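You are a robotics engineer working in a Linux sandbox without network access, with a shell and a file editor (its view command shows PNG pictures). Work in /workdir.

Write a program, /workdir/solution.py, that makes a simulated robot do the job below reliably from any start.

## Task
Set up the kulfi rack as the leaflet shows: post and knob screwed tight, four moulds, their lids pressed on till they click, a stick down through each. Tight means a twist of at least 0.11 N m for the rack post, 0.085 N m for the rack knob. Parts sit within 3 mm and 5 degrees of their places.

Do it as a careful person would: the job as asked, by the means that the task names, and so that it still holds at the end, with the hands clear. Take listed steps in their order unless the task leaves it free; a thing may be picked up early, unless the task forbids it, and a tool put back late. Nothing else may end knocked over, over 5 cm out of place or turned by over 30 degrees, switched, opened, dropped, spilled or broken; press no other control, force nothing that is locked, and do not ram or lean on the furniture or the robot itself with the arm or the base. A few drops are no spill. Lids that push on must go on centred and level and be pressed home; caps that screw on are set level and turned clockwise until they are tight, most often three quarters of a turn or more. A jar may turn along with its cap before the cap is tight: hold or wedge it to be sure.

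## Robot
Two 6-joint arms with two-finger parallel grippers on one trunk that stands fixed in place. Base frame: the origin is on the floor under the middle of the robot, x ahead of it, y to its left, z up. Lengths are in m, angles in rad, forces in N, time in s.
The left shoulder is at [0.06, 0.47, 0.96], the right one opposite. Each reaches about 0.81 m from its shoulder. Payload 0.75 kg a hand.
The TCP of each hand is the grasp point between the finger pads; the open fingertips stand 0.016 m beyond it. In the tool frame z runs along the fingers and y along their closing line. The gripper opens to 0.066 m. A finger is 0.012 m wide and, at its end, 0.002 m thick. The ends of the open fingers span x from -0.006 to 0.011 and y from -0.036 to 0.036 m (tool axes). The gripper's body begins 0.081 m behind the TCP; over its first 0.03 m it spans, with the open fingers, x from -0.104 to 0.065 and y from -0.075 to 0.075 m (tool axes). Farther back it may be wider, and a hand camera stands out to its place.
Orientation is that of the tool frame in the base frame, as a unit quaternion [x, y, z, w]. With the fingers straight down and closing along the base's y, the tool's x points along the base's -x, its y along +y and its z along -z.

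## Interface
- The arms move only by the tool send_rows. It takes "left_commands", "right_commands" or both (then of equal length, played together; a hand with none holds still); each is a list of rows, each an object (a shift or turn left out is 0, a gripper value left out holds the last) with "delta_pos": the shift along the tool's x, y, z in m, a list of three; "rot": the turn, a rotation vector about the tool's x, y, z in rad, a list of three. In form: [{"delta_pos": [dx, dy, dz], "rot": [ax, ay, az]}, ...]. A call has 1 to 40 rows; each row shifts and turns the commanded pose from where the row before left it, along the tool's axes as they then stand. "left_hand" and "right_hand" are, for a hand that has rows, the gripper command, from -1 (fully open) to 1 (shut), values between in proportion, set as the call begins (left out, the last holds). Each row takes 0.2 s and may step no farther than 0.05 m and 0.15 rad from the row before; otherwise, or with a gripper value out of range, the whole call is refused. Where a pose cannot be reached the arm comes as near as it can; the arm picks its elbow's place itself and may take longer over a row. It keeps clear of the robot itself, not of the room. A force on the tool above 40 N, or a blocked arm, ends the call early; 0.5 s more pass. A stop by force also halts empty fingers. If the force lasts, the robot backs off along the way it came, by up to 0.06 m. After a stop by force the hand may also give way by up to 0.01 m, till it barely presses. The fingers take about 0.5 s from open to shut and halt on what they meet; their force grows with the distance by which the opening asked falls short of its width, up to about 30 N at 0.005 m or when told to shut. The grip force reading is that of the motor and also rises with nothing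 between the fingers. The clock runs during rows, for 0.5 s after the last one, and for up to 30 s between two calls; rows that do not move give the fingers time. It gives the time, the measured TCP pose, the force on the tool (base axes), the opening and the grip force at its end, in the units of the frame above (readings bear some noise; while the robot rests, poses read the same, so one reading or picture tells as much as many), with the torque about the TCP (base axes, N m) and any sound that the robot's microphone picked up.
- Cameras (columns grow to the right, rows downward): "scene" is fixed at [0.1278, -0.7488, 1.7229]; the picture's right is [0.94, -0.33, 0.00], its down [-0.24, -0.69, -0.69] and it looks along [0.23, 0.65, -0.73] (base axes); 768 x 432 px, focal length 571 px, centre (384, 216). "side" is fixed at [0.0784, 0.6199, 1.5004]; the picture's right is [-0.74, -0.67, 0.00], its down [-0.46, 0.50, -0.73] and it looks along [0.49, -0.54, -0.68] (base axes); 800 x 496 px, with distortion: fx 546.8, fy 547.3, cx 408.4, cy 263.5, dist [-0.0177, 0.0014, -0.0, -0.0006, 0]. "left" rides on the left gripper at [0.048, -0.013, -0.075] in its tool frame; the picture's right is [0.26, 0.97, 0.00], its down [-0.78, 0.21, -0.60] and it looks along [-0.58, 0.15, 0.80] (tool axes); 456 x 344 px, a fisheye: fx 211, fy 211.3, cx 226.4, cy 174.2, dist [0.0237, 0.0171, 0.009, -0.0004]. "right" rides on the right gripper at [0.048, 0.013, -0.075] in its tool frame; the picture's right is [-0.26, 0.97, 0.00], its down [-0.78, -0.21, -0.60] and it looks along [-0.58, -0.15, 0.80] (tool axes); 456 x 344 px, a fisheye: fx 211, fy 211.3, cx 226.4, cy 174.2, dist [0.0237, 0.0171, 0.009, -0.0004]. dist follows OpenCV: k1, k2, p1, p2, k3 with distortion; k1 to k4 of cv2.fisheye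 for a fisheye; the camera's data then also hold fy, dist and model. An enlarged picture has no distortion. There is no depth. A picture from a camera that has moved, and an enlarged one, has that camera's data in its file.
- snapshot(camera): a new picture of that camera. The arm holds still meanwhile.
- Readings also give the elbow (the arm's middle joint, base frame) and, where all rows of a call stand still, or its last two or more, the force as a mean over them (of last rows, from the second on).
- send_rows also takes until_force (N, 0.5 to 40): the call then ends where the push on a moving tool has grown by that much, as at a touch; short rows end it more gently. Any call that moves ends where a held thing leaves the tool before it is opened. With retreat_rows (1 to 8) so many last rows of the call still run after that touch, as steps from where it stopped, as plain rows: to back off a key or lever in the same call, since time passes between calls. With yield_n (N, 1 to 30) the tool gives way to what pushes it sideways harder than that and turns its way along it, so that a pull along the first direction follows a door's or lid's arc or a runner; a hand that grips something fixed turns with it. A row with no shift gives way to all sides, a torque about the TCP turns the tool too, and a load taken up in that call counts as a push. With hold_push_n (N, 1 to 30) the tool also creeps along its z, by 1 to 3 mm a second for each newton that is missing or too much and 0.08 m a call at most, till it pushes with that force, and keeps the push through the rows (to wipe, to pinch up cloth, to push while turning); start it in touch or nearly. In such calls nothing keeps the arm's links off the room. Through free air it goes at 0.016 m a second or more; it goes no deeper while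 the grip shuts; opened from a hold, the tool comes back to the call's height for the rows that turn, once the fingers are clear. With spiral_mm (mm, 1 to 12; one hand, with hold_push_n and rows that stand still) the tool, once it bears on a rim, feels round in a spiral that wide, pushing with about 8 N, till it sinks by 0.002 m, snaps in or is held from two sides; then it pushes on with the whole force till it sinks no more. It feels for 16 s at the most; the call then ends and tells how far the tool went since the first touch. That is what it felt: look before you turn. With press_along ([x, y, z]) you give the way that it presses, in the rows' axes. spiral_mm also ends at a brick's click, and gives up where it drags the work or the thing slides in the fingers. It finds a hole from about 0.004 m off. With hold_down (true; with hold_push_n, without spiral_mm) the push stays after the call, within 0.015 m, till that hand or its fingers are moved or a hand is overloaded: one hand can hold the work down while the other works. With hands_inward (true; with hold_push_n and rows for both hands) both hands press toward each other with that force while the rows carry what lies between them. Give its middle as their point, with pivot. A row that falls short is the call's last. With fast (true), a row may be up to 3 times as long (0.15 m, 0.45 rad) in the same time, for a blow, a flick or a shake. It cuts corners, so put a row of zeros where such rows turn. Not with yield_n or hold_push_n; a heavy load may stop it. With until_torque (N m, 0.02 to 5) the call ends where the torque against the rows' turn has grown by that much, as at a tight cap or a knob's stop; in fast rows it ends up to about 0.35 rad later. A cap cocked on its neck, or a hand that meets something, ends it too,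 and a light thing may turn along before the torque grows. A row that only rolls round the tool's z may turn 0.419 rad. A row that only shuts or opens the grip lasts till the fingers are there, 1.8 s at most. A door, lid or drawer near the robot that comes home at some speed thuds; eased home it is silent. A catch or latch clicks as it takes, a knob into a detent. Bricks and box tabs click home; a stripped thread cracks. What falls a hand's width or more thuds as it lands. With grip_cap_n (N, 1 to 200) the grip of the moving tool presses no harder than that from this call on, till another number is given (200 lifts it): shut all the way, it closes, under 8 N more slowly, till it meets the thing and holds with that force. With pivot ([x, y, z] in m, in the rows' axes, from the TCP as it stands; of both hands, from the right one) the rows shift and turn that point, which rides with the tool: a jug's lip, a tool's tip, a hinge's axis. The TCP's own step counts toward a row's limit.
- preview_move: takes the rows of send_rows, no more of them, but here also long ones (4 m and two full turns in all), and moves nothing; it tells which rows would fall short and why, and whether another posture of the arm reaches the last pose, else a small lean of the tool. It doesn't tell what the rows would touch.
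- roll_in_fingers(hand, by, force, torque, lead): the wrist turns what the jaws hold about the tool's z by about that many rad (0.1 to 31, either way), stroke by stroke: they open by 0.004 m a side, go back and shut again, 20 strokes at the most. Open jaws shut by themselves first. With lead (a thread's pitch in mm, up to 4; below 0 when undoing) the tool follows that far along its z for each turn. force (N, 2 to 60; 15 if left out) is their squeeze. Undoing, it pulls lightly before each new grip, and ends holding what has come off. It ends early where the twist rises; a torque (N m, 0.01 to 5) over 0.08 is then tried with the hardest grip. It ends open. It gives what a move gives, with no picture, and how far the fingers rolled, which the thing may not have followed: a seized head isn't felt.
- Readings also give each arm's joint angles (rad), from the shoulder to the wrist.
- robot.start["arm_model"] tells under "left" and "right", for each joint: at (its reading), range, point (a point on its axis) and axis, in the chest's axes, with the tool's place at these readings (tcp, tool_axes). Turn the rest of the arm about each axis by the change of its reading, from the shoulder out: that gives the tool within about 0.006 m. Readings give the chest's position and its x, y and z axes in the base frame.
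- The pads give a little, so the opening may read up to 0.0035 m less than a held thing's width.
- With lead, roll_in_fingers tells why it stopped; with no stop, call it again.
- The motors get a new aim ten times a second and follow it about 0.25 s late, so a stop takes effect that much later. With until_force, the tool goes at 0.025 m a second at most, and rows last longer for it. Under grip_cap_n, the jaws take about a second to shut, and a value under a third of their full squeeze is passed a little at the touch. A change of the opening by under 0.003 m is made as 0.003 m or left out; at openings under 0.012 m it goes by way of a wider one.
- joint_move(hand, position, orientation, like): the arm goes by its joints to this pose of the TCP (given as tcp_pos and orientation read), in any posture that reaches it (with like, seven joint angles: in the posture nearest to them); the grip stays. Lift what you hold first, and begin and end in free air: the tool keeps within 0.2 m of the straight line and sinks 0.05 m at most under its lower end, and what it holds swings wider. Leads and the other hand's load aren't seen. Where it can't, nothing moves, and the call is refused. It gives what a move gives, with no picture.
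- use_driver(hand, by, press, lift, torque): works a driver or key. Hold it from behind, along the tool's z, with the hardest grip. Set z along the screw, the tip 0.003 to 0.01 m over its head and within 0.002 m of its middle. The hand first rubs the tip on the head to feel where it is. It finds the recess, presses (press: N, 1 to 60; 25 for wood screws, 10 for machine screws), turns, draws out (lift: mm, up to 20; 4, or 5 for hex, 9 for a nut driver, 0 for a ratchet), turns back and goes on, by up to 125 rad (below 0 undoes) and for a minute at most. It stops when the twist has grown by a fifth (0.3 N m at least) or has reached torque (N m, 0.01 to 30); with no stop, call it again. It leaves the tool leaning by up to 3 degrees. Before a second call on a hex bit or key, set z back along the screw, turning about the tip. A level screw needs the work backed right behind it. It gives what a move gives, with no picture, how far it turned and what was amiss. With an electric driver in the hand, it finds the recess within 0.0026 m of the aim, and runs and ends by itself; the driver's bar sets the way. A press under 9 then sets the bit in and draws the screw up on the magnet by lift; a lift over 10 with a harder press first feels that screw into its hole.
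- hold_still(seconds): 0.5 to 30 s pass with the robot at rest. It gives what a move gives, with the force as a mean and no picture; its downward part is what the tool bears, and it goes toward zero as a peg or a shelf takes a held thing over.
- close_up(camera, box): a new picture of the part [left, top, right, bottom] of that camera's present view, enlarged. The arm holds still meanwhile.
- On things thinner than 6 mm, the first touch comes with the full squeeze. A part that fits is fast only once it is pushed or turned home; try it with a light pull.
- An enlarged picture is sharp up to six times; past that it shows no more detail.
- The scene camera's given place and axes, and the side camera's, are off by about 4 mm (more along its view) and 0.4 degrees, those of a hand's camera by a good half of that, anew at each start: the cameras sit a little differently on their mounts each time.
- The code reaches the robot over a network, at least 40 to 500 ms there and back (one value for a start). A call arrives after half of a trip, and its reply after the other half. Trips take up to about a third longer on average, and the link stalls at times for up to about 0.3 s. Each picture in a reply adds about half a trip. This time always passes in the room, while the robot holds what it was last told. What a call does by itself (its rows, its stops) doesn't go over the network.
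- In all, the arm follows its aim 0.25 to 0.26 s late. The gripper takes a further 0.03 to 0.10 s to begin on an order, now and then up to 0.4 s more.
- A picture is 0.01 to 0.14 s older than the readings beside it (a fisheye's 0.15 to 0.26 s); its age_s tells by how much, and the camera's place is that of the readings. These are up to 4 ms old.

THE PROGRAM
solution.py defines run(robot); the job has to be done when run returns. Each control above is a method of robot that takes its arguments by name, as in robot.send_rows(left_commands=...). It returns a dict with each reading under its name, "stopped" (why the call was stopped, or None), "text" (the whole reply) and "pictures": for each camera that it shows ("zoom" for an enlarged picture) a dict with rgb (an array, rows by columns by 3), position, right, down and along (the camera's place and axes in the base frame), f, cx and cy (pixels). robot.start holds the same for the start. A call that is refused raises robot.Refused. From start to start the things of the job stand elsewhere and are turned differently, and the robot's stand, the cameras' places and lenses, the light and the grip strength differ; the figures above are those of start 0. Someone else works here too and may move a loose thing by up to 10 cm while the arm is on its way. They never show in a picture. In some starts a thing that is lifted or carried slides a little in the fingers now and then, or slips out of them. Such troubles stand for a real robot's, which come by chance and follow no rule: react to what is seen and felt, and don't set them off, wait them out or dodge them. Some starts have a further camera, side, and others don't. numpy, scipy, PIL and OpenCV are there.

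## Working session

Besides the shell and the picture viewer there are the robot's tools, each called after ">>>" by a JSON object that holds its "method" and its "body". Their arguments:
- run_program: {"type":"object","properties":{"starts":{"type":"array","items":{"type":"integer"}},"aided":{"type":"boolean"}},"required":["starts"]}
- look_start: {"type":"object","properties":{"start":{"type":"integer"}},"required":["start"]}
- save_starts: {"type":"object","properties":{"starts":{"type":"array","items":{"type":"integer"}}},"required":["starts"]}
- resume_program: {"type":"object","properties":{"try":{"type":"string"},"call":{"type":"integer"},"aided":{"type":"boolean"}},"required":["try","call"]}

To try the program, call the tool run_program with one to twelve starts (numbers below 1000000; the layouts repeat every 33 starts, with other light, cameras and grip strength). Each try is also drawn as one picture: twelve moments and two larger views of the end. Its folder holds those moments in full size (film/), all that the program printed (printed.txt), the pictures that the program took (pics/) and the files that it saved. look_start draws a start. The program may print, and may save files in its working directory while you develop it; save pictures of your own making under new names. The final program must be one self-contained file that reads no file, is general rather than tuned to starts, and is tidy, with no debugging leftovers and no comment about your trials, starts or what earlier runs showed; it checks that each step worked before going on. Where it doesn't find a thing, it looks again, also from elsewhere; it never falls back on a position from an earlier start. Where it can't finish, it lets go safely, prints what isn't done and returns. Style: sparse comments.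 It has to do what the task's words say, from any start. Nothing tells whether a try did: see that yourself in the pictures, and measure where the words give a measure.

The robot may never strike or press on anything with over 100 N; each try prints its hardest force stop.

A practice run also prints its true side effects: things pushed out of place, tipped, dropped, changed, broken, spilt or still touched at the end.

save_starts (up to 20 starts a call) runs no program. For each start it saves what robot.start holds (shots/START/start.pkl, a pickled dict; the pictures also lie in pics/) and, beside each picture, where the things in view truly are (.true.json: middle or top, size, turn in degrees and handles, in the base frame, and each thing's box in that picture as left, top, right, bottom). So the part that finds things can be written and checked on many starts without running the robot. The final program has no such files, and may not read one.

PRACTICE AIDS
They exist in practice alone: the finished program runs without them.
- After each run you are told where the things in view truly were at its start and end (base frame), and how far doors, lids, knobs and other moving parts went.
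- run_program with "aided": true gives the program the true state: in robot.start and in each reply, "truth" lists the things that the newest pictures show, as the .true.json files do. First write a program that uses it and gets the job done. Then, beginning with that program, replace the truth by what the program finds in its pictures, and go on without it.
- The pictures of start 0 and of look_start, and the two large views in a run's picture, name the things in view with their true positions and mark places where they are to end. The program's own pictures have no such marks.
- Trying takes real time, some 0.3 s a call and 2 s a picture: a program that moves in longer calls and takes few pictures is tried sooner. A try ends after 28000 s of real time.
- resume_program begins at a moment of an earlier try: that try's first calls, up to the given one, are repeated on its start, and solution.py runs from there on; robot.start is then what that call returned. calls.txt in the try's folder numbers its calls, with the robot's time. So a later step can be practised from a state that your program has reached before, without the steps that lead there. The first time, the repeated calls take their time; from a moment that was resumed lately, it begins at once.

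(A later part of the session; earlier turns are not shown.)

```bash
cd /workdir && cat dev/mdl.py dev/arm.py dev/plan.py
```

```text
def turned(stuff, *steps):
    """A lathed part from (z0, z1, r0[, r1]) in millimetres."""
    return [Cone(stuff, *np.array(step) / 1000) for step in steps]


BOARD_TOP, BOARD_HALF = .742, np.array([.18, .43])
PLATE = .0967
HOLES = [(i * .038, j * .038) for i in (-1, 1) for j in (-1, 1)]
RACK = ([box(STEEL, (-.072, .072), (-.072, .072), (PLATE - .0025, PLATE), holes=HOLES, bore=.0214),
         box(STEEL, (-.072, .072), (-.072, .072), (0, .005)), Cone(STEEL, PLATE, .105, .0025)]
        + [Cone(STEEL, .005, PLATE - .0025, .003, at=(i * .0665, j * .0665)) for i in (-1, 1) for j in (-1, 1)])
POST = turned(STEEL, (0, 70.3, 6.55), (70.3, 73, 9, 11.2), (73, 97.5, 11.2), (97.5, 100, 11.2, 9.8), (100, 108.5, 2.5))
KNOB = turned(BLACK, (0, 15, 9.9), (15, 25.5, 18), (25.5, 28.5, 18, 11), (28.5, 30, 11, 3))
MOULD = turned(STEEL, (-82.8, 0, 8.1, 20.8), (0, 2.9, 26), (2.9, 14.4, 21.9))
LID = turned(PINK, (0, 9.8, 25.3), (9.8, 14, 24.9), (14, 22.3, 7.3))
STICK = turned(WOOD, (0, 135, 2.5))
BOARD = [box(GREEN, (-.18, .18), (-.43, .43), (-.012, 0))]
BLOCKS = [box(WOOD, (-.131, -.099), (.184, .216), (0, .03)), box(WOOD, (.095, .125), (-.3025, -.1625), (0, .04))]
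CRADLES = [box(WOOD, (u - .0045, u + .0045), (v - w, v + w), (0, h))
           for v in .15 + .075 * np.arange(4) for u, w, h in ((-.003, .019, .026), (.0455, .024, .019))]
# how the parts sit in the board's blocks and cradles
STORES = dict(post=[Pose([-.115, .2, 0])], mould=[Pose([.0515, .15 + .075 * i, .033], swing(Z, X)) for i in range(4)],
              stick=[Pose([.11, -.18 - .035 * i, 0]) for i in range(4)])
TABLE = [box(WOOD, (-.2, .42), (-.85, .47), (-.04, -.012))]
BACKDROP = [Hull(OTHER, [(x, y, z) for x, z in ((.222, -.012), (.365, .255), (.42, .255), (.42, -.012)) for y in (-.13, .5)]),
            Cone(OTHER, -.012, .21, .135, at=(.335, -.53)), box(OTHER, (.42, .5), (-1, 1), (-.1, 1))]
STAND = [box(BLACK, (-.25, .172), (-.61, .61), (.78, .833))]


def loft(sections, side=1, out=0):
    """A black solid through the sections (z, x0, x1, y0, y1), in millimetres."""
    return Hull(BLACK, [(x / 1000, side * (y + out) / 1000, z / 1000) for z, x0, x1, *ys in sections for x in (x0, x1) for y in ys])


@lru_cache(None)
def jaws(millimetres):
    return [loft(sections, side, millimetres / 2) for sections in (TIPS, KNUCKLES) for side in (-1, 1)]


def fingers(opening):
    return jaws(round(opening * 4000) / 4)


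TIPS = (16.03, -1.35, 8.43, .06, 2.11), (-20, -14.12, 15.81, 3.54, 17.57)
KNUCKLES = (-19, -15, 17, 3, 19), (-40, -23, 27, 5, 27), (-56, -29, 29, 6, 28), (-80, -29, 29, 6, 28)
PALM = [((-75, -22, 18, -75, 75), (-108, -33, 28, -75, 75)), ((-85, -38, 15, -22, 22), (-140, -38, 25, -22, 22)),
        ((-93, -112, -62, -23, 23), (-135, -112, -30, -23, 23)), ((-72, 45, 67, 2, 24), (-100, 25, 67, 2, 24)),
        ((-135, -40, 40, -40, 40), (-230, -40, 40, -40, 40))]
LINK = turned(BLACK, (0, 300, 35))
# ---------------------------------------------------------------- arms

UPPER_ARM, FOREARM, HAND = .3059, .3, .1997
WRIST_TO_TOOL = np.array([[0., 0, 1], [0, 1, 0], [-1, 0, 0]])
WIDEST = .066


def pointing(heading, tilt, roll=0.):
    """Tool axes: fingers down, tipped forward toward the heading, rolled about themselves (degrees)."""
    heading, tilt, roll = np.radians([heading, tilt, roll])
    return about(2, heading) @ about(1, -tilt) @ np.diag([-1., 1, -1]) @ about(2, roll)


def about(axis, a):
    c, s = np.cos(a), np.sin(a)
    return np.array([[1, 0, 0], [0, c, -s], [0, s, c]] if axis == 0 else
                    [[c, 0, s], [0, 1, 0], [-s, 0, c]] if axis == 1 else [[c, -s, 0], [s, c, 0], [0, 0, 1]])


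def beyond(value, limit, scale):
    return (np.maximum(value - limit, 0) / scale) ** 2


class Arm:
    """One arm with its camera. Poses are true ones; the readings are corrected by a Kalman filter."""

    # joint offsets, sag of four joints, camera mount, shift against the board, and what is left near the present pose
    SPREAD = np.r_[.02, .02, .02, .05, .04, .05, .002, .003, .01, .01, [.003] * 3, [.004] * 3,
                   .008, .008, .003, [.0008] * 3, [.002] * 3]

    def __init__(self, robot, name):
        self.robot, self.name = robot, name
        model, chest = robot.start['arm_model'][name], np.array(robot.start['chest position'])
        self.shoulder = chest + model['point'][1]
        tool = Pose(chest + model['tcp'], Rotation.from_matrix(np.array(model['tool_axes']).T).as_matrix())
        self.lens = View(robot.start['pictures'][name])
        self.mount = tool.inv @ self.lens.read
        self.palm = [loft(sections, np.sign(self.mount.p[1])) for sections in PALM]
        self.state, self.cov = np.zeros(len(self.SPREAD)), np.diag(self.SPREAD ** 2)
        self.read = self.aim = tool
        self.slack, self.side = np.zeros(6), np.zeros(6)
        self.tool, self.part, self.clear = Body('tool', []), None, 0.
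        self.note(robot.start)

    def joints(self, pose):
        """Joint angles for a pose (the arm taken as straight where it is out of reach), and the wrist's distance."""
        d = pose.p - HAND * pose.z - self.shoulder
        far, heading = np.linalg.norm(d), np.arctan2(d[1], d[0])
        bend = np.arccos(np.clip((far ** 2 - UPPER_ARM ** 2 - FOREARM ** 2) / (2 * UPPER_ARM * FOREARM), -1, 1))
        lean = np.arctan2(np.hypot(d[0], d[1]), d[2]) - np.arctan2(FOREARM * np.sin(bend), UPPER_ARM + FOREARM * np.cos(bend))
        M = (about(2, heading) @ about(1, lean + bend - np.pi / 2)).T @ pose.R @ WRIST_TO_TOOL.T
        return np.array([heading, lean, bend, np.arctan2(M[1, 0], -M[2, 0]), np.arccos(np.clip(M[0, 0], -1, 1)),
                         np.arctan2(M[0, 1], M[0, 2])]), far

    def chain(self, q):
        """The tool's pose, and a point on and the direction of each joint's axis."""
        R, p, points, axes = np.eye(3), self.shoulder, [], []
        for a, axis, length in zip(q - [0, np.pi / 2, 0, 0, 0, 0], (2, 1, 1, 0, 1, 0), (0, UPPER_ARM, 0, FOREARM, 0, HAND)):
            points.append(p)
            axes.append(R[:, axis])
            R = R @ about(axis, a)
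            p = p + length * R[:, 0]
        return Pose(p, R @ WRIST_TO_TOOL), np.array(points), np.array(axes)

    def strain(self, pose):
        """What a pose costs for being near the arm's limits; infinite beyond them."""
        q, far = self.joints(pose)
        near = np.array([far, -far, q[1], abs(q[3]), -q[4], q[4], abs(q[5])])
        if (near > [.597, -.2, 1.36, 2.7, -.25, 2.05, 2.85]).any():
            return np.inf
        return beyond(near, [.55, -.3, 1.15, 1.5, -.6, 1.8, 1.6], [.025, .08, .15, 1.2, .3, .25, 1.2]).sum()

    def bodies(self, pose, opening):
        """Fingertips, the rest of the hand, and the forearm."""
        elbow, wrist = self.chain(self.joints(pose)[0])[1][3:5]
        return [Body('tips', fingers(opening)[:2], pose), Body('hand', fingers(opening)[2:] + self.palm, pose),
                Body('forearm', LINK, Pose(elbow, swing(Z, wrist - elbow)))]

    def loads(self, q):
        tool, points, axes = self.chain(q)
        weights = [(.8, (points[1] + points[2]) / 2), (.7, (points[2] + 2 * points[4]) / 3), (.75, tool @ [-.02, 0, -.1])]
        moments = np.array([9.81 * sum(m * (c - points[j]) for m, c in weights[min(j - 1, 2):]) for j in range(1, 5)])
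        return moments[:, 0] * axes[1:5, 1] - moments[:, 1] * axes[1:5, 0]

    def corrected(self, read, state):
        q = self.joints(read)[0]
        true = self.chain(q + state[:6] + np.r_[0, state[6:10] * self.loads(q), 0])[0]
        return (true @ (self.chain(q)[0].inv @ read)).shifted(state[16:19]).twisted(state[19:])

    def eye(self, state):
        return self.mount.twisted(state[10:16])

    @property
    def pose(self):
        return self.tool.pose

    def as_read(self, pose):
        read = pose
        for _ in range(4):
            read = read.twisted(self.corrected(read, self.state).twist_to(pose))
        return read

    def camera(self):
        """The camera's pose, and how it hangs on the filter's state."""
        states = self.state + np.eye(len(self.state) + 1, len(self.state), -1) * 1e-5
        at = [self.corrected(self.read, s) @ self.eye(s) for s in states]
        return at[0], np.array([at[0].twist_to(other) for other in at[1:]]).T / 1e-5

    def learn(self, H, change, cov):
        """Takes over a picture's estimate: H @ state has changed by so much and now has this covariance."""
        before = H @ self.cov @ H.T
        gain = self.cov @ H.T @ np.linalg.inv(before)
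        self.state = self.state + gain @ change
        self.cov = self.cov - gain @ (before - cov) @ gain.T
        self.tool.pose = self.corrected(self.read, self.state)

    def take(self, read):
        moved = self.read.twist_to(read)
        way = np.linalg.norm(moved[:3]) / .15 + np.linalg.norm(moved[3:]) / .8
        kept = np.r_[np.ones(19), np.full(6, np.exp(-way))]
        self.state, self.read, self.angles = self.state * kept, read, self.joints(read)[0]
        self.cov = self.cov * np.outer(kept, kept) + np.diag((1 - kept ** 2) * self.SPREAD ** 2)
        self.cov[16:18, 16:18] += np.eye(2) * .0003 ** 2
        self.tool.pose = self.corrected(read, self.state)

    def note(self, reply):
        self.reply, n = reply, self.name
        self.take(Pose(reply[n + '_tcp_pos'], Rotation.from_quat(reply[n + '_orientation']).as_matrix()))
        self.opening, self.squeeze, self.force = reply[n + '_opening'], reply[n + '_grasp_force'], np.array(reply[n + '_force'])
        return reply

    def send(self, aims, opening=None, turn=.145):
        """Commands a row for each aim, or more where the step is too long."""
        grip = {} if opening is None else {self.name + '_hand': float(np.clip(1 - 2 * opening / WIDEST, -1, 1))}
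        rows = []
        for aim in aims:
            t = self.aim.twist_to(aim)
            n = int(max(np.linalg.norm(t[:3]) / .048, np.linalg.norm(t[3:]) / turn)) + 1
            rows += [{'delta_pos': (t[:3] / n @ self.aim.toward(aim, i / n).R).tolist(),
                      'rot': (t[3:] / n @ self.aim.R).tolist()} for i in range(n)]
            self.aim = aim
        for i in range(0, len(rows), 40):
            self.note(self.robot.send_rows(**{self.name + '_commands': rows[i:i + 40]}, **grip))
            trace(self, 'send', len(rows), opening is not None and f'open {opening:.3f}')  #D
            if self.reply['stopped']:
                raise Trouble(f"the {self.name} arm stopped: {self.reply['stopped']}")
        if self.part and not self.holds(self.part):
            raise Trouble(f'the {self.part.name} has left the fingers')

    def holds(self, part):
        return .45 * part.width < self.opening < part.width + .005

    def torques(self, q, force):
        tool, points, axes = self.chain(q)
        return (axes * np.cross(tool.p - points, force)).sum(1)

    def play(self, q, push=0):
        """How far the command has to lead each joint against its load, and half the width of its dead band."""
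        load = np.r_[0, self.loads(q), 0] - push
        return (self.slack - [0, .004, 0, 0, 0, 0] - load * [0, .0032, .0013, .003, .009, 0],
                [.0015, .005, .003, .002, .003, .002] + abs(load) * [0, .0018, .0006, 0, 0, 0])

    def sync(self):
        """Makes the commanded pose known again."""
        self.aim, self.side = self.chain(self.angles + self.play(self.angles)[0])[0], np.zeros(6)
        self.note(self.robot.joint_move(hand=self.name, position=self.aim.p.tolist(), like=self.reply[self.name + '_joint angles'],
                                        orientation=Rotation.from_matrix(self.aim.R).as_quat().tolist()))
        trace(self, 'sync')  #D

    def follow(self, path, still=1, free=True, opening=None):
        """Goes through joint angles as read, leading each joint by its friction, which it learns in free air."""
        start = turning = self.angles
        aims = []
        for q in path:
            sag, band = self.play(q)
            self.side = np.where(abs(q - turning) > .0005 + .15 * band, np.sign(q - turning), self.side)
            step = ((q - turning) * self.side > 0) * (q - turning)
            turning = turning + step
            self.slack *= np.exp(-np.linalg.norm(step[:3]) / 2)
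            aims.append(self.chain(q + sag + self.side * band)[0])
        self.send(aims + aims[-1:] * still, opening)
        miss = path[-1] - self.angles
        friction(self, free, start)  #D
        if free:
            moving = (miss * self.side > 0) | (abs(self.angles - start) > .003)
            self.slack += np.clip([.35, .6, .5, .15, .3, .15] * miss * moving, -.008, .008)

    def press(self, pose, newtons):
        """Leans toward a pose so as to push straight down there with about that force."""
        q = self.joints(self.as_read(pose))[0]
        push = self.torques(q, -Z * newtons)
        sag, band = self.play(q, push)
        self.side = np.where(abs(push) > .2, np.sign(push), self.side)
        aim = self.chain(q + sag + self.side * band)[0]
        self.send([self.aim.toward(aim, share) for share in (.25, .5, .75, 1, 1)])

    def move(self, *poses, step=.004, **options):
        """Goes in straight lines."""
        reads = [self.read]
        for goal in map(self.as_read, poses):
            at, t = reads[-1], reads[-1].twist_to(goal)
            n = int(max(np.linalg.norm(t[:3]) / step, np.linalg.norm(t[3:]) / .1)) + 1
            reads += [at.twisted(t * (i + 1) / n) for i in range(n)]
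        self.follow([self.joints(read)[0] for read in reads[1:]], **options)

    def sweep(self, *corners):
        """Joint angles along straight lines between the corners, about a row apart."""
        path = []
        for a, b in zip(corners, corners[1:]):
            n = int(np.max(abs(b - a) / [.07, .07, .1, .13, .12, .14])) + 1
            path += list(np.linspace(a, b, n + 1)[1:])
        return path

    def settle(self, pose, within=.001, height=.002):
        for _ in range(3):
            self.move(pose)
            miss = self.pose.twist_to(pose)
            if np.hypot(*miss[:2]) < within and abs(miss[2]) < height and np.linalg.norm(miss[3:]) < .02:
                return

    def roll(self, angle, step=.4, sink=0., press=0., opening=None):
        """Sets the grip, goes in by press and turns the wrist alone, sinking for each radian; returns the angle made."""
        n, before = int(abs(angle) / step) + 1, self.angles[5]
        aims = [self.aim] * (opening is not None) * 5 + [self.aim @ Pose(Z * press)]
        self.send(aims + [aims[-1] @ Pose(Z * sink * a, about(2, a)) for a in np.linspace(0, angle, n + 1)[1:]], opening, .41)
        return self.angles[5] - before

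    def grip(self, opening):
        self.send([self.aim] * 4, opening)

    def picture(self, focus=None):
        """The camera's view, or the part of it around a focus (point, radius)."""
        box = None
        if focus:
            Q = self.camera()[0].inv @ focus[0]
            half = np.clip(self.lens.f[0] * focus[1] / np.linalg.norm(Q), 38, 150)
            middle = np.clip(self.lens.px(Q), half, self.lens.size - half)
            box = np.r_[middle - half, middle + half].astype(int).tolist()
        reply = self.robot.close_up(camera=self.name, box=box) if box else self.robot.snapshot(camera=self.name)
        view = View(reply['pictures']['zoom' if box else self.name])
        self.take(view.read @ self.mount.inv)
        record(self, reply['pictures']['zoom' if box else self.name], box, reply)  #D
        return view
# ---------------------------------------------------------------- planning

class Room:
    """What a hand has to keep clear of; the fingertips may come close to the things in floor."""

    def __init__(self, bodies, floor):
        self.all, self.floor = Obstacles(bodies), Obstacles([b for b in bodies if b in floor])
        self.rest = Obstacles([b for b in bodies if b not in floor])

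    def gap(self, arm, pose, opening, least=.002):
        tips, *hand = arm.bodies(pose, opening)
        gap = self.all.gap(hand, .014, least)
        if gap > least:
            gap = min(self.rest.gap([tips], gap, least), self.floor.gap([tips], .006) + .0085)
        return gap

    def best(self, arm, poses, opening, lifts=(0, .02, .05), extra=lambda pose: 0, limit=np.inf):
        """The cheapest of the poses, counting the way down to it, and its cost."""
        strains = [max(arm.strain(pose.lifted(h)) for h in (lifts[0], lifts[-1])) + extra(pose) for pose in poses]
        found = None
        for i in np.argsort(strains):
            cost = strains[i]
            for h in lifts:
                if cost < limit:
                    gap = self.gap(arm, poses[i].lifted(h), opening)
                    cost = max(cost, strains[i] + beyond(-gap, -.014, .005) if gap > .003 else np.inf)
            if cost < limit:
                found, limit = poses[i], cost
        return found, limit if found else np.inf


def route(arm, goal, bodies, opening):
    """Joint angles on a free way to the goal."""
    obstacles, ends = Obstacles(bodies), (arm.pose, goal)
    first, last = (arm.joints(pose)[0] for pose in ends)

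    def gap(pose, least=-1):
        load = [arm.part.at(pose @ arm.part.local)] if arm.part else []
        return obstacles.gap(arm.bodies(pose, opening) + load, .025, least)

    spare = [gap(pose) - .003 for pose in ends]
    lift, fold, rng = np.eye(6)[1], np.array([0, -1, 1.2, 0, 0, 0]), np.random.default_rng(0)
    ways = [(first - a * lift, last - b * lift) for a, b in ((0, 0), (.08, .08), (0, .16), (.16, 0), (.16, .16), (.28, .28))]
    ways += [(first - a * lift, first - a * lift + b * fold, last - a * lift + b * fold, last - a * lift)
             for a in (.1, .25) for b in (.3, .6)]
    backs = [[arm.joints(end.shifted(d))[0] for d in (Z * .05 - end.z * .05, Z * .12 - end.z * .1)] for end in ends]
    ways += [(a, b) for a in backs[0] for b in backs[1]] + [(*backs[0], *backs[1][::-1])]
    for a, b, share in rng.uniform(0, [.3, .3, 1], (25, 3)):
        middle = first + share * (last - first) - .3 * lift + rng.normal(0, [.25, .2, .3, .2, .3, .2])
        ways.append((first - a * lift, np.clip(middle, [-2, -.9, .3, -2.7, .25, -2.8], [2, 1.3, 2.5, 2.7, 2.05, 2.8]), last - b * lift))
    for (margin, growth), way in product(((.02, .15), (.01, .03)), ways):
        path = arm.sweep(first, *way, last)
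        for q in sorted(path, key=lambda q: rng.random()):
            pose = arm.chain(q)[0]
            need = min(margin, *(s + growth * np.linalg.norm(pose.p - end.p) for s, end in zip(spare, ends)))
            if gap(pose, need) < need:
                break
        else:
            return path
    log('no way', spare, obstacles.nearest, first, last)  #D
    return None
```

```bash
cd /workdir && sed -n 1,420p dev/job.py
```

```text
# ---------------------------------------------------------------- the parts

def lying(shift, turn=.002):
    """The spread of a thing that stays on its support."""
    return np.diag([shift, shift, .0003, .002, .002, turn])


def loose(shift, turn):
    return np.diag([shift] * 3 + [turn] * 3)


def bearing(a, b):
    return np.degrees(np.arctan2(b[1] - a[1], b[0] - a[0]))


def apart(a, b):
    return np.hypot(a[0] - b[0], a[1] - b[1])


def turns(step, end=360):
    return [Pose(R=about(2, a)) for a in np.radians(np.arange(0, end, step))]


class Part(Body):
    """A round part with its axis along z.

    It is gripped at height, where it is width thick, depth beyond the TCP, with the hand leaning by one of tilts.
    Its foot goes in by entry till it sits at level over the rack's base; it may be let go drops above that.
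    Lying about, it is looked for at middle over the board.
    """
    foot, drops, entry, doubt = np.zeros(3), (0,), 0, lying(.002)

    def __init__(self, pose=None):
        super().__init__(type(self).__name__.lower(), self.pieces, pose or Pose())
        self.lost, self.opening = pose is None, min(self.width + .02, .06)
        self.hole, self.turned = None, 0

    def grasps(self, tilt):
        R = pointing(0, tilt)
        return [turn @ Pose(Z * self.height - R @ [.0025, 0, self.depth], R) for turn in turns(15)]

    def rests(self):
        return [Pose()]

    def stances(self, board):
        """The poses that it can have at its place."""
        at = board.inv @ self.pose
        return [self.pose.shifted(Z * (-.012 * (abs(at.p[:2]) > BOARD_HALF).any() - at.p[2]))]


class Post(Part):
    pieces, height, width, depth, tilts = POST, .087, .022, .003, range(30, 80, 10)
    level, entry, middle, catch, thread = PLATE, .0083, .01, .0038, 25


class Knob(Part):
    pieces, height, width, depth, tilts = KNOB, .02, .036, .008, range(10, 70, 10)
    level, entry, middle, catch, thread = PLATE + .1, .009, .02, .0026, 38


class Mould(Part):
    pieces, height, width, depth, tilts = MOULD, .0135, .0438, .008, range(70, 120, 5)
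    level, entry, middle, foot, drops = PLATE, .0828, .018, -Z * .0828, (.004, .012, .02, .03)


class Lid(Part):
    pieces, height, width, tilts = LID, .018, .0146, range(0, 75, 5)
    level, entry, middle = PLATE + .0036, .0108, .011

    def grasps(self, tilt):
        R = pointing(0, tilt)
        at = Z * (.0148 - (R @ [.0084, 0, .016])[2]) - (R @ [.0035, 0, .0135]) * [1, 1, 0]
        return [turn @ Pose(at, R) for turn in turns(15)]

    def stances(self, board):
        """Across the board's edge a lid tips over till its rim is on the table."""
        at = (board.inv @ self.pose @ (Z * self.middle)) * [1, 1, 0]
        axis = np.argmax(abs(at[:2]) - BOARD_HALF)
        out, over = np.eye(3)[axis] * np.sign(at[axis]), abs(at[axis]) - BOARD_HALF[axis]
        found = [Pose(at - Z * .012 * (over > .02))] * int(over < .006 or over > .024)
        if -.003 < over < .032:
            tilt = np.arcsin(.012 / (.0253 + max(over - .004, 0)))
            R = rot(np.cross(Z, out) * tilt)
            found.append(Pose(at - out * over + R @ out * (over - self.middle * np.sin(tilt)) / np.cos(tilt), R))
        return [board @ pose for pose in found]


class Stick(Part):
    pieces, height, width, depth, tilts = STICK, .123, .005, .008, range(10, 70, 10)
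    level, entry, middle, doubt = PLATE - .0786, .1045, .0025, np.diag([.002, .002, .0005, .04, .04, .001])

    def stances(self, board):
        """In the post's block a stick leans to some side."""
        hole = board @ STORES['post'][0]
        if apart(self.pose.p, hole.p) > .015:
            return [self.pose]
        return [hole @ turn @ Pose(-X * .0045, about(1, .29)) for turn in turns(20)] + [hole]


class Rack(Body):
    def __init__(self):
        super().__init__('rack', RACK)
        self.lost = True


# ---------------------------------------------------------------- seeing and going

class Cell:
    """The two arms and what they know of the bench."""

    def __init__(self, robot):
        self.robot = robot
        self.arms = self.left, self.right = Arm(robot, 'left'), Arm(robot, 'right')
        self.board, self.rack = Body('board', BOARD), Rack()
        self.table, self.blocks, self.cradles, backdrop = (Body(name, pieces, carrier=self.board) for name, pieces in (
            ('table', TABLE), ('blocks', BLOCKS), ('cradles', CRADLES), ('backdrop', BACKDROP)))
        self.fixed = [self.board, self.blocks, self.table, self.cradles, backdrop, Body('stand', STAND)]
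        self.parts = [kind() for kind in [Post, Knob] + [Mould, Lid, Stick] * 4]
        self.sight = None

    def other(self, arm):
        return self.right if arm is self.left else self.left

    def things(self, but=()):
        return [b for b in self.fixed + [self.rack] + self.parts if b not in but and not (b.lost or b.carrier and b.carrier.lost)]

    def unused(self, kind):
        return [part for part in self.parts if isinstance(part, kind) and part.carrier is None]

    def room(self, but=(), floor=()):
        return Room(self.things(but), [self.board, self.table, self.cradles, *floor])

    def look(self, arm, free=None, only=None, focus=None):
        """Corrects the arm, and the free bodies, by a picture; a focus (point, radius) enlarges it."""
        view, free, other = arm.picture(focus), free or {}, self.other(arm)
        pose, H = arm.camera()
        camera, tool = Body('camera', [], pose), arm.pose
        arm.tool.ride(camera)
        hands = other.bodies(other.pose, other.opening) + [Body('fingers', fingers(arm.opening), carrier=arm.tool)]
        traced = only or [self.board, self.blocks, self.rack] + [b for b in self.parts if b.carrier in (None, self.rack)]
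        fit = Fit(view, camera, self.things() + hands, {camera: np.linalg.cholesky(H @ arm.cov @ H.T), **free}, traced + list(free))
        self.sight = Sight(view, camera.pose, [b.at(b.pose) for b in hands + [arm.part, other.part] if b])
        arm.tool.carrier, arm.tool.local = None, tool
        if fit.weight.sum() > .2 * len(fit.weight):
            arm.learn(H, pose.twist_to(camera.pose), fit.covariance(camera))
        sighted(arm, fit, pose, free)  #D
        return fit

    def calibrate(self, arm):
        """Finds how the camera sits on the hand, from the fingertips."""
        view, pose, H = arm.picture(), arm.eye(arm.state), np.eye(len(arm.state))[10:16]
        camera, tips = Body('camera', [], pose), Body('tips', fingers(arm.opening)[:2])
        bodies = [tips, Body('knuckles', fingers(arm.opening)[2:])]
        fit = Fit(view, camera, bodies, {camera: np.linalg.cholesky(H @ arm.cov @ H.T)}, [tips])
        arm.learn(H, pose.twist_to(camera.pose), fit.covariance(camera))
        log('mount', arm.state[10:16] * 1000, fit.seen(tips))  #D

    def go(self, arm, goal, opening=None, then=(), rank=2):
        """Travels through free air, sending the other arm home if it is in the way there or at the poses that follow."""
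        other, width = self.other(arm), max(opening or 0, arm.opening)
        if rank and self.crowds(other, other.pose, [b for pose in (goal, *then) for b in arm.bodies(pose, width)]):
            self.park(other, rank - 1)
        way = lambda: route(arm, goal, self.things([arm.part]) + other.bodies(other.pose, other.opening), width)
        path = way() or (rank and self.park(other, rank - 1) and way())
        if not path:
            raise Trouble(f'the {arm.name} arm has no free way')
        errors = np.linspace(arm.angles - arm.joints(arm.pose)[0], arm.joints(arm.as_read(goal))[0] - path[-1], len(path) + 1)
        arm.clear = 0
        arm.follow(path + errors[1:], still=2, opening=opening)
        log('  go miss', (arm.pose.twist_to(goal) * 1000).round(), 'q', path[-1].round(2))  #D
        if np.linalg.norm(arm.pose.p - goal.p) > .025:
            raise Trouble(f'the {arm.name} arm did not arrive')
        arm.clear = goal.p[2]

    def crowds(self, arm, pose, bodies):
        return bool(bodies) and Obstacles(bodies).gap(arm.bodies(pose, WIDEST), .03, .025) < .025

    def park(self, arm, rank=2):
        side = np.sign(arm.shoulder[1])
        home = Pose([.3, side * .42, 1.04], pointing(-side * 10, 10))
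        if np.linalg.norm(arm.pose.p - home.p) > .03:
            self.go(arm, home, rank=rank)
            return True

    def watch(self, arm, points, tilts, fars, but=(), keep=(), extra=lambda pose: 0):
        """Places the arm where it sees the points and is clear of the bodies in keep; tells whether it could."""
        middle, bodies = points.mean(0), self.things(but) + list(keep)
        poses = [Pose(middle - R[:, 2] * far, R) for far in fars for tilt in tilts
                 for R in (pointing(bearing(arm.shoulder, middle) + k, tilt) for k in range(-45, 46, 15))]
        here = arm.pose

        def cost(pose):
            if arm.strain(pose) > 6 or self.crowds(arm, pose, list(keep)):
                return np.inf
            seen = Sight(arm.lens, pose @ arm.mount, [Body('fingers', fingers(WIDEST), pose)]).find(points, bodies)[0]
            return 10 * (1 - len(seen) / len(points)) + extra(pose) + 2 * (pose is not here)

        pose, worth = self.room([arm.part]).best(arm, poses + [here], WIDEST, (0, -.01), cost)
        log('watch', arm.name, worth, pose is here)  #D
        if pose and pose is not here:
            self.go(arm, pose, None if arm.part else WIDEST)
            return self.look(arm)
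        return bool(pose)

    def refine(self, body, poses, sight, spread):
        """Gives the body the pose, out of some rough ones, that the sight bears out best; returns that share."""
        found = []
        body.lost = False
        for body.pose in poses:
            camera = Body('camera', [], sight.camera)
            fit = Fit(sight.view, camera, self.things() + sight.hands, {camera: loose(.0005, .001), body: spread}, [body])
            found.append((fit.seen(body), body.pose))
        share, body.pose = max(found, key=lambda pair: pair[0])
        log('  refine', body.name, body.pose, [round(float(f[0]), 2) for f in found])  #D
        return share

    def find_board(self):
        for attempt in range(3):
            pictures = self.robot.snapshot(camera='scene')['pictures'] if attempt else self.robot.start['pictures']
            sights = [Sight(view, view.read, []) for view in (View(pictures[n]) for n in ('scene', 'side') if n in pictures)]
            chart = Chart(sights, [], Pose(Z * BOARD_TOP), (.05, .85), (-.8, .7), .005)
            score, rough = chart.best(self.board, [Pose(R=about(2, a)) for a in np.arange(-.3, .31, .03)], [0], rim=.03)[0]
            if score > .35:
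                found = []
                for sight in sights:
                    self.refine(self.board, [rough], sight, np.diag([.01, .01, 1e-5, 1e-5, 1e-5, .02]))
                    found.append(self.board.pose)
                self.board.pose = found[0].toward(found[-1], .5)
                return
            for arm in self.arms:
                arm.move(Pose(arm.shoulder + [.2, 0, .12 + .05 * attempt], pointing(0, 10)), step=.02)
        raise Trouble('the board is not to be seen')

    def locate(self, body, sights, least=.4):
        """Looks in the sights for a thing that is lost."""
        chart = Chart(sights, self.things(self.fixed[:3:2]), self.board.pose, (-.2, .23), (-.52, .48))
        rack, before = body is self.rack, body.pose
        rests, heights = (turns(7.5, 90), [.003, PLATE - .001]) if rack else (body.rests(), [body.middle])
        for score, body.pose in chart.best(body, rests, heights, 2):
            log('  found', body.name, score, body.pose)  #D
            if score > (.2 if rack else least) and all(apart(body.pose.p, b.pose.p) > .03 for b in self.unused(type(body)) if not b.lost):
                if rack:
                    poses = [max((body.pose @ turn for turn in turns(90)), key=lambda pose: np.trace(pose.R @ before.R.T))]
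                else:
                    poses = body.stances(self.board.pose)
                P = body.points[::9]
                sight = max(sights, key=lambda s: len(s.find(P, self.things([body]))[0]) / np.linalg.norm(s.camera.p - P[0]))
                if self.refine(body, poses, sight, lying(.006, .08) if rack else lying(.003)) > .3:
                    return True
        body.pose, body.lost = before, True

    def search(self, least=0):
        """Looks over the bench, from least places and more, till all that is lost has been found."""
        lost = lambda: [body for body in [self.rack] + self.parts if body.lost]
        places = [(.02, -.3), (0, .3), (.1, -.1), (.1, .15), (.14, -.3), (-.12, -.05), (.14, .33), (-.1, -.35), (-.1, .35), (.17, 0)]
        if lost() and not least:
            places.sort(key=lambda place: apart(self.board.pose @ [*place, 0], lost()[0].pose.p))
        sights = []
        for u, v in places:
            if len(sights) >= least and not lost():
                return
            points = self.board.pose @ [(u + i, v + j, .01) for i in (-.07, 0, .07) for j in (-.08, 0, .08)]
            arm = min(self.arms, key=lambda arm: apart(arm.shoulder, points[4]) + .15 * bool(arm.part))
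            placed = self.watch(arm, points, (0, 15, 30), (.22, .28))
            if placed and len(sights) < min(least, 2):
                self.calibrate(arm)
            if placed:
                self.look(arm)
                sights.append(self.sight)
            if len(sights) >= max(least, 1):
                for body in lost():
                    self.locate(body, sights)
        if lost():
            raise Trouble(f'a {lost()[0].name} is not to be found')

    def review(self):
        """Checks in the last sight that the lids and the knob still lie where they did."""
        sight = self.sight
        for kind in Lid, Knob:
            parts = [part for part in self.unused(kind) if not part.lost]
            for part in parts:
                i, uv = sight.find(part.pose @ ring(kind.middle, .01)[0], self.things([part]), .5)
                if len(i) > 30 and sum(sight.view.likeness(uv, stuff).mean() for stuff in (GREEN, WOOD)) > .7:
                    part.lost = True
            if parts and not any(part.lost for part in parts):
                chart = Chart([sight], self.things(self.fixed[:3:2]), self.board.pose, (-.17, .17), (-.42, .42), .004, .5)
                score, stray = chart.best(parts[0], [Pose()], [kind.middle])[0]
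                for part in parts if score > .7 else ():
                    part.lost = .03 < apart(part.pose.p, stray.p) < .13
            for part in parts:
                if part.lost:
                    log('MOVED', part.name, part.pose)  #D
                    self.locate(part, [sight], .5)

    def check_rack(self, fit):
        if (fit.owner == fit.bodies.index(self.rack)).sum() > 40 and fit.seen(self.rack) < .3:
            self.rack.lost = True
            raise Trouble('the rack is not where it was')


# ---------------------------------------------------------------- handling

class Hands(Cell):
    """Taking, carrying and putting."""

    def holds(self, arm, parts):
        """The part that is easiest to take, and the ways to do so as (cost, pose of the hand in the part's frame)."""
        def best(part, tilts, limit=np.inf):
            room = self.room([part], [self.rack] * (part.hole is not None))
            poses = [part.pose @ grasp for tilt in tilts for grasp in part.grasps(tilt)]
            return room.best(arm, poses, part.opening, (0, .02, .05), lambda pose: abs(pose.z @ part.pose.z + 1) * 1.5, limit)

        part, limit = parts[0], np.inf
        for other in parts if parts[1:] else ():
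            cost = best(other, other.tilts, limit)[1]
            if cost < limit:
                part, limit = other, cost
        found = [best(part, [tilt], limit + 6) for tilt in part.tilts]
        return part, sorted(((cost, part.pose.inv @ pose) for pose, cost in found if pose), key=lambda pair: pair[0])

    def berth(self, arm, part, grasp, seat, under=(), limit=np.inf):
        """The best pose of the hand for letting the part go at a seat, and its cost."""
        poses = [seat.shifted(Z * drop) @ turn @ grasp for drop in part.drops for turn in turns(15)]
        lifts = np.linspace(0, part.entry + .03, 3)
        low = (seat @ grasp).p[2]
        return self.room([part], under).best(arm, poses, part.opening - .006, lifts, lambda pose: 50 * (pose.p[2] - low), limit)

    def pick(self, arm, part, grasp):
        at = lambda height: (part.pose @ grasp).lifted(height)
        before = part.pose
        self.go(arm, at(.05), part.opening, [at(0)])
        share = self.look(arm, {part: part.doubt + lying(.002)}).seen(part)
        if isinstance(part, Lid) and part.hole is None:
            share = self.refine(part, part.stances(self.board.pose), self.sight, lying(.002))
        self.review()
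        if share < .25 or part.lost or np.abs(before.twist_to(part.pose) * [10, 10, 10, 1, 1, 0]).max() > .15:
            part.lost = part.lost or share < .25 and apart(before.p, part.pose.p) < .015
            raise Trouble(f'the {part.name} is not where it was')
        arm.move(at(.02))
        self.look(arm, {part: part.doubt / 2})
        arm.move(at(.005))
        arm.settle(at(0), .0012, .0015)
        log('at grasp', at(0).twist_to(arm.pose) * 1000)  #D
        arm.grip(0)
        if not arm.holds(part):
            raise Trouble(f'the fingers missed the {part.name}')
        arm.part, part.cov, part.origin = part, loose(.001, .01) ** 2, part.pose
        part.ride(arm.tool)
        arm.move(arm.pose.shifted(Z * max(.06, (part.hole is not None) * part.entry + .02)), step=.006)
        part.hole, arm.clear = None, arm.pose.p[2]
        self.measure(arm, shift=.002, turn=.04)

    def measure(self, arm, anchors=None, point=None, shift=.0005, turn=.004):
        """Finds the held part, which may have slid and turned by so much; given a point, the other hand looks there too."""
        part, before = arm.part, arm.part.local
        for wider in 0, 1, 2:
            part.local = before
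            spread = part.cov + loose(shift + .003 * wider, turn + .1 * wider) ** 2
            fit = self.look(arm, {part: np.linalg.cholesky(spread)}, anchors)
            if fit.seen(part) > .3:
                break
        depth = np.r_[unit(part.pose.p - fit.camera.pose.p), 0, 0, 0] * .002
        part.cov = fit.covariance(part) + np.outer(depth, depth) + loose(.0003, .003) ** 2
        if point is not None:
            part.cov = self.look(self.other(arm), {part: np.linalg.cholesky(part.cov)}, anchors, (point, .035)).covariance(part)
        return fit

    def aim(self, arm, foot):
        """The hand's pose with the held part's foot at a point, righting the part if it leans."""
        part = arm.part
        if (part.carried @ part.local.z)[2] < np.cos(.025):
            part.carried = swing(part.carried @ part.local.z, Z) @ part.carried
        return Pose(foot - part.carried @ (part.local @ part.foot), part.carried)

    def let_go(self, arm, carrier, pose):
        part, arm.part = arm.part, None
        part.ride(carrier)
        part.pose = pose
        arm.grip(part.opening - .006)
        arm.move(arm.pose.lifted(.04), step=.006)
        arm.clear = 0

    def put_down(self, arm, place):
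        """Sets the held part on the bench."""
        part = arm.part
        if place.z[2] > .999:
            place = (self.berth(arm, part, part.local.inv, place)[0] or place @ part.local.inv) @ part.local
        at = lambda height: place.shifted(Z * height) @ part.local.inv
        self.go(arm, at(.05), then=[at(0)])
        self.measure(arm, shift=.002, turn=.04)
        self.review()
        if any(apart(other.pose.p, place.p) < .05 for other in self.unused((Lid, Knob)) if not other.lost):
            raise Trouble('the place has been taken')
        arm.move(at(.04), at(.005))
        arm.move(at(-.001), step=.002, free=False)
        self.let_go(arm, None, place)
        self.look(arm, only=[self.board, self.blocks, self.rack] + self.unused(Lid))
        part.lost = self.refine(part, part.stances(self.board.pose), self.sight, part.doubt) < .25

    def hover(self, arm, seat, under, within, watched=True):
        """Brings the held part's foot just over the mouth of a seat; returns that mouth, and again if the other hand sees it."""
        part, watcher = arm.part, self.other(arm)
        mouth = seat @ (part.foot + Z * part.entry)
        at = self.berth(arm, part, part.local.inv, seat, under)[0]
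        if not at:
            raise Trouble(f'no room for the hand with the {part.name}')
        part.carried, part.drop = at.R, (at @ part.local).p[2] - seat.p[2]
        above = self.aim(arm, mouth + Z * .035 + (mouth - self.rack.pose.p) * [.3, .3, 0])

        def watch():
            keep = [body for pose in (above, at.shifted(Z * part.entry), at)[:2 + isinstance(part, Stick)]
                    for body in arm.bodies(pose, part.opening)]
            own = unit(mouth - at.shifted(Z * part.entry) @ arm.mount.p)
            points = mouth + np.vstack([ring(z, .014)[0][::14] for z in (-.004, .004)])
            aslant = lambda pose: (beyond(abs(unit(mouth - pose @ watcher.mount.p) @ own), .55, .15)
                                   + beyond(np.linalg.norm(mouth - pose.p), .15, .08))
            return watched and self.watch(watcher, points, (50, 65), (.14, .2), [part] + under, keep, aslant)

        self.go(arm, above, then=[at])
        self.check_rack(self.measure(arm, shift=.002, turn=.04))
```

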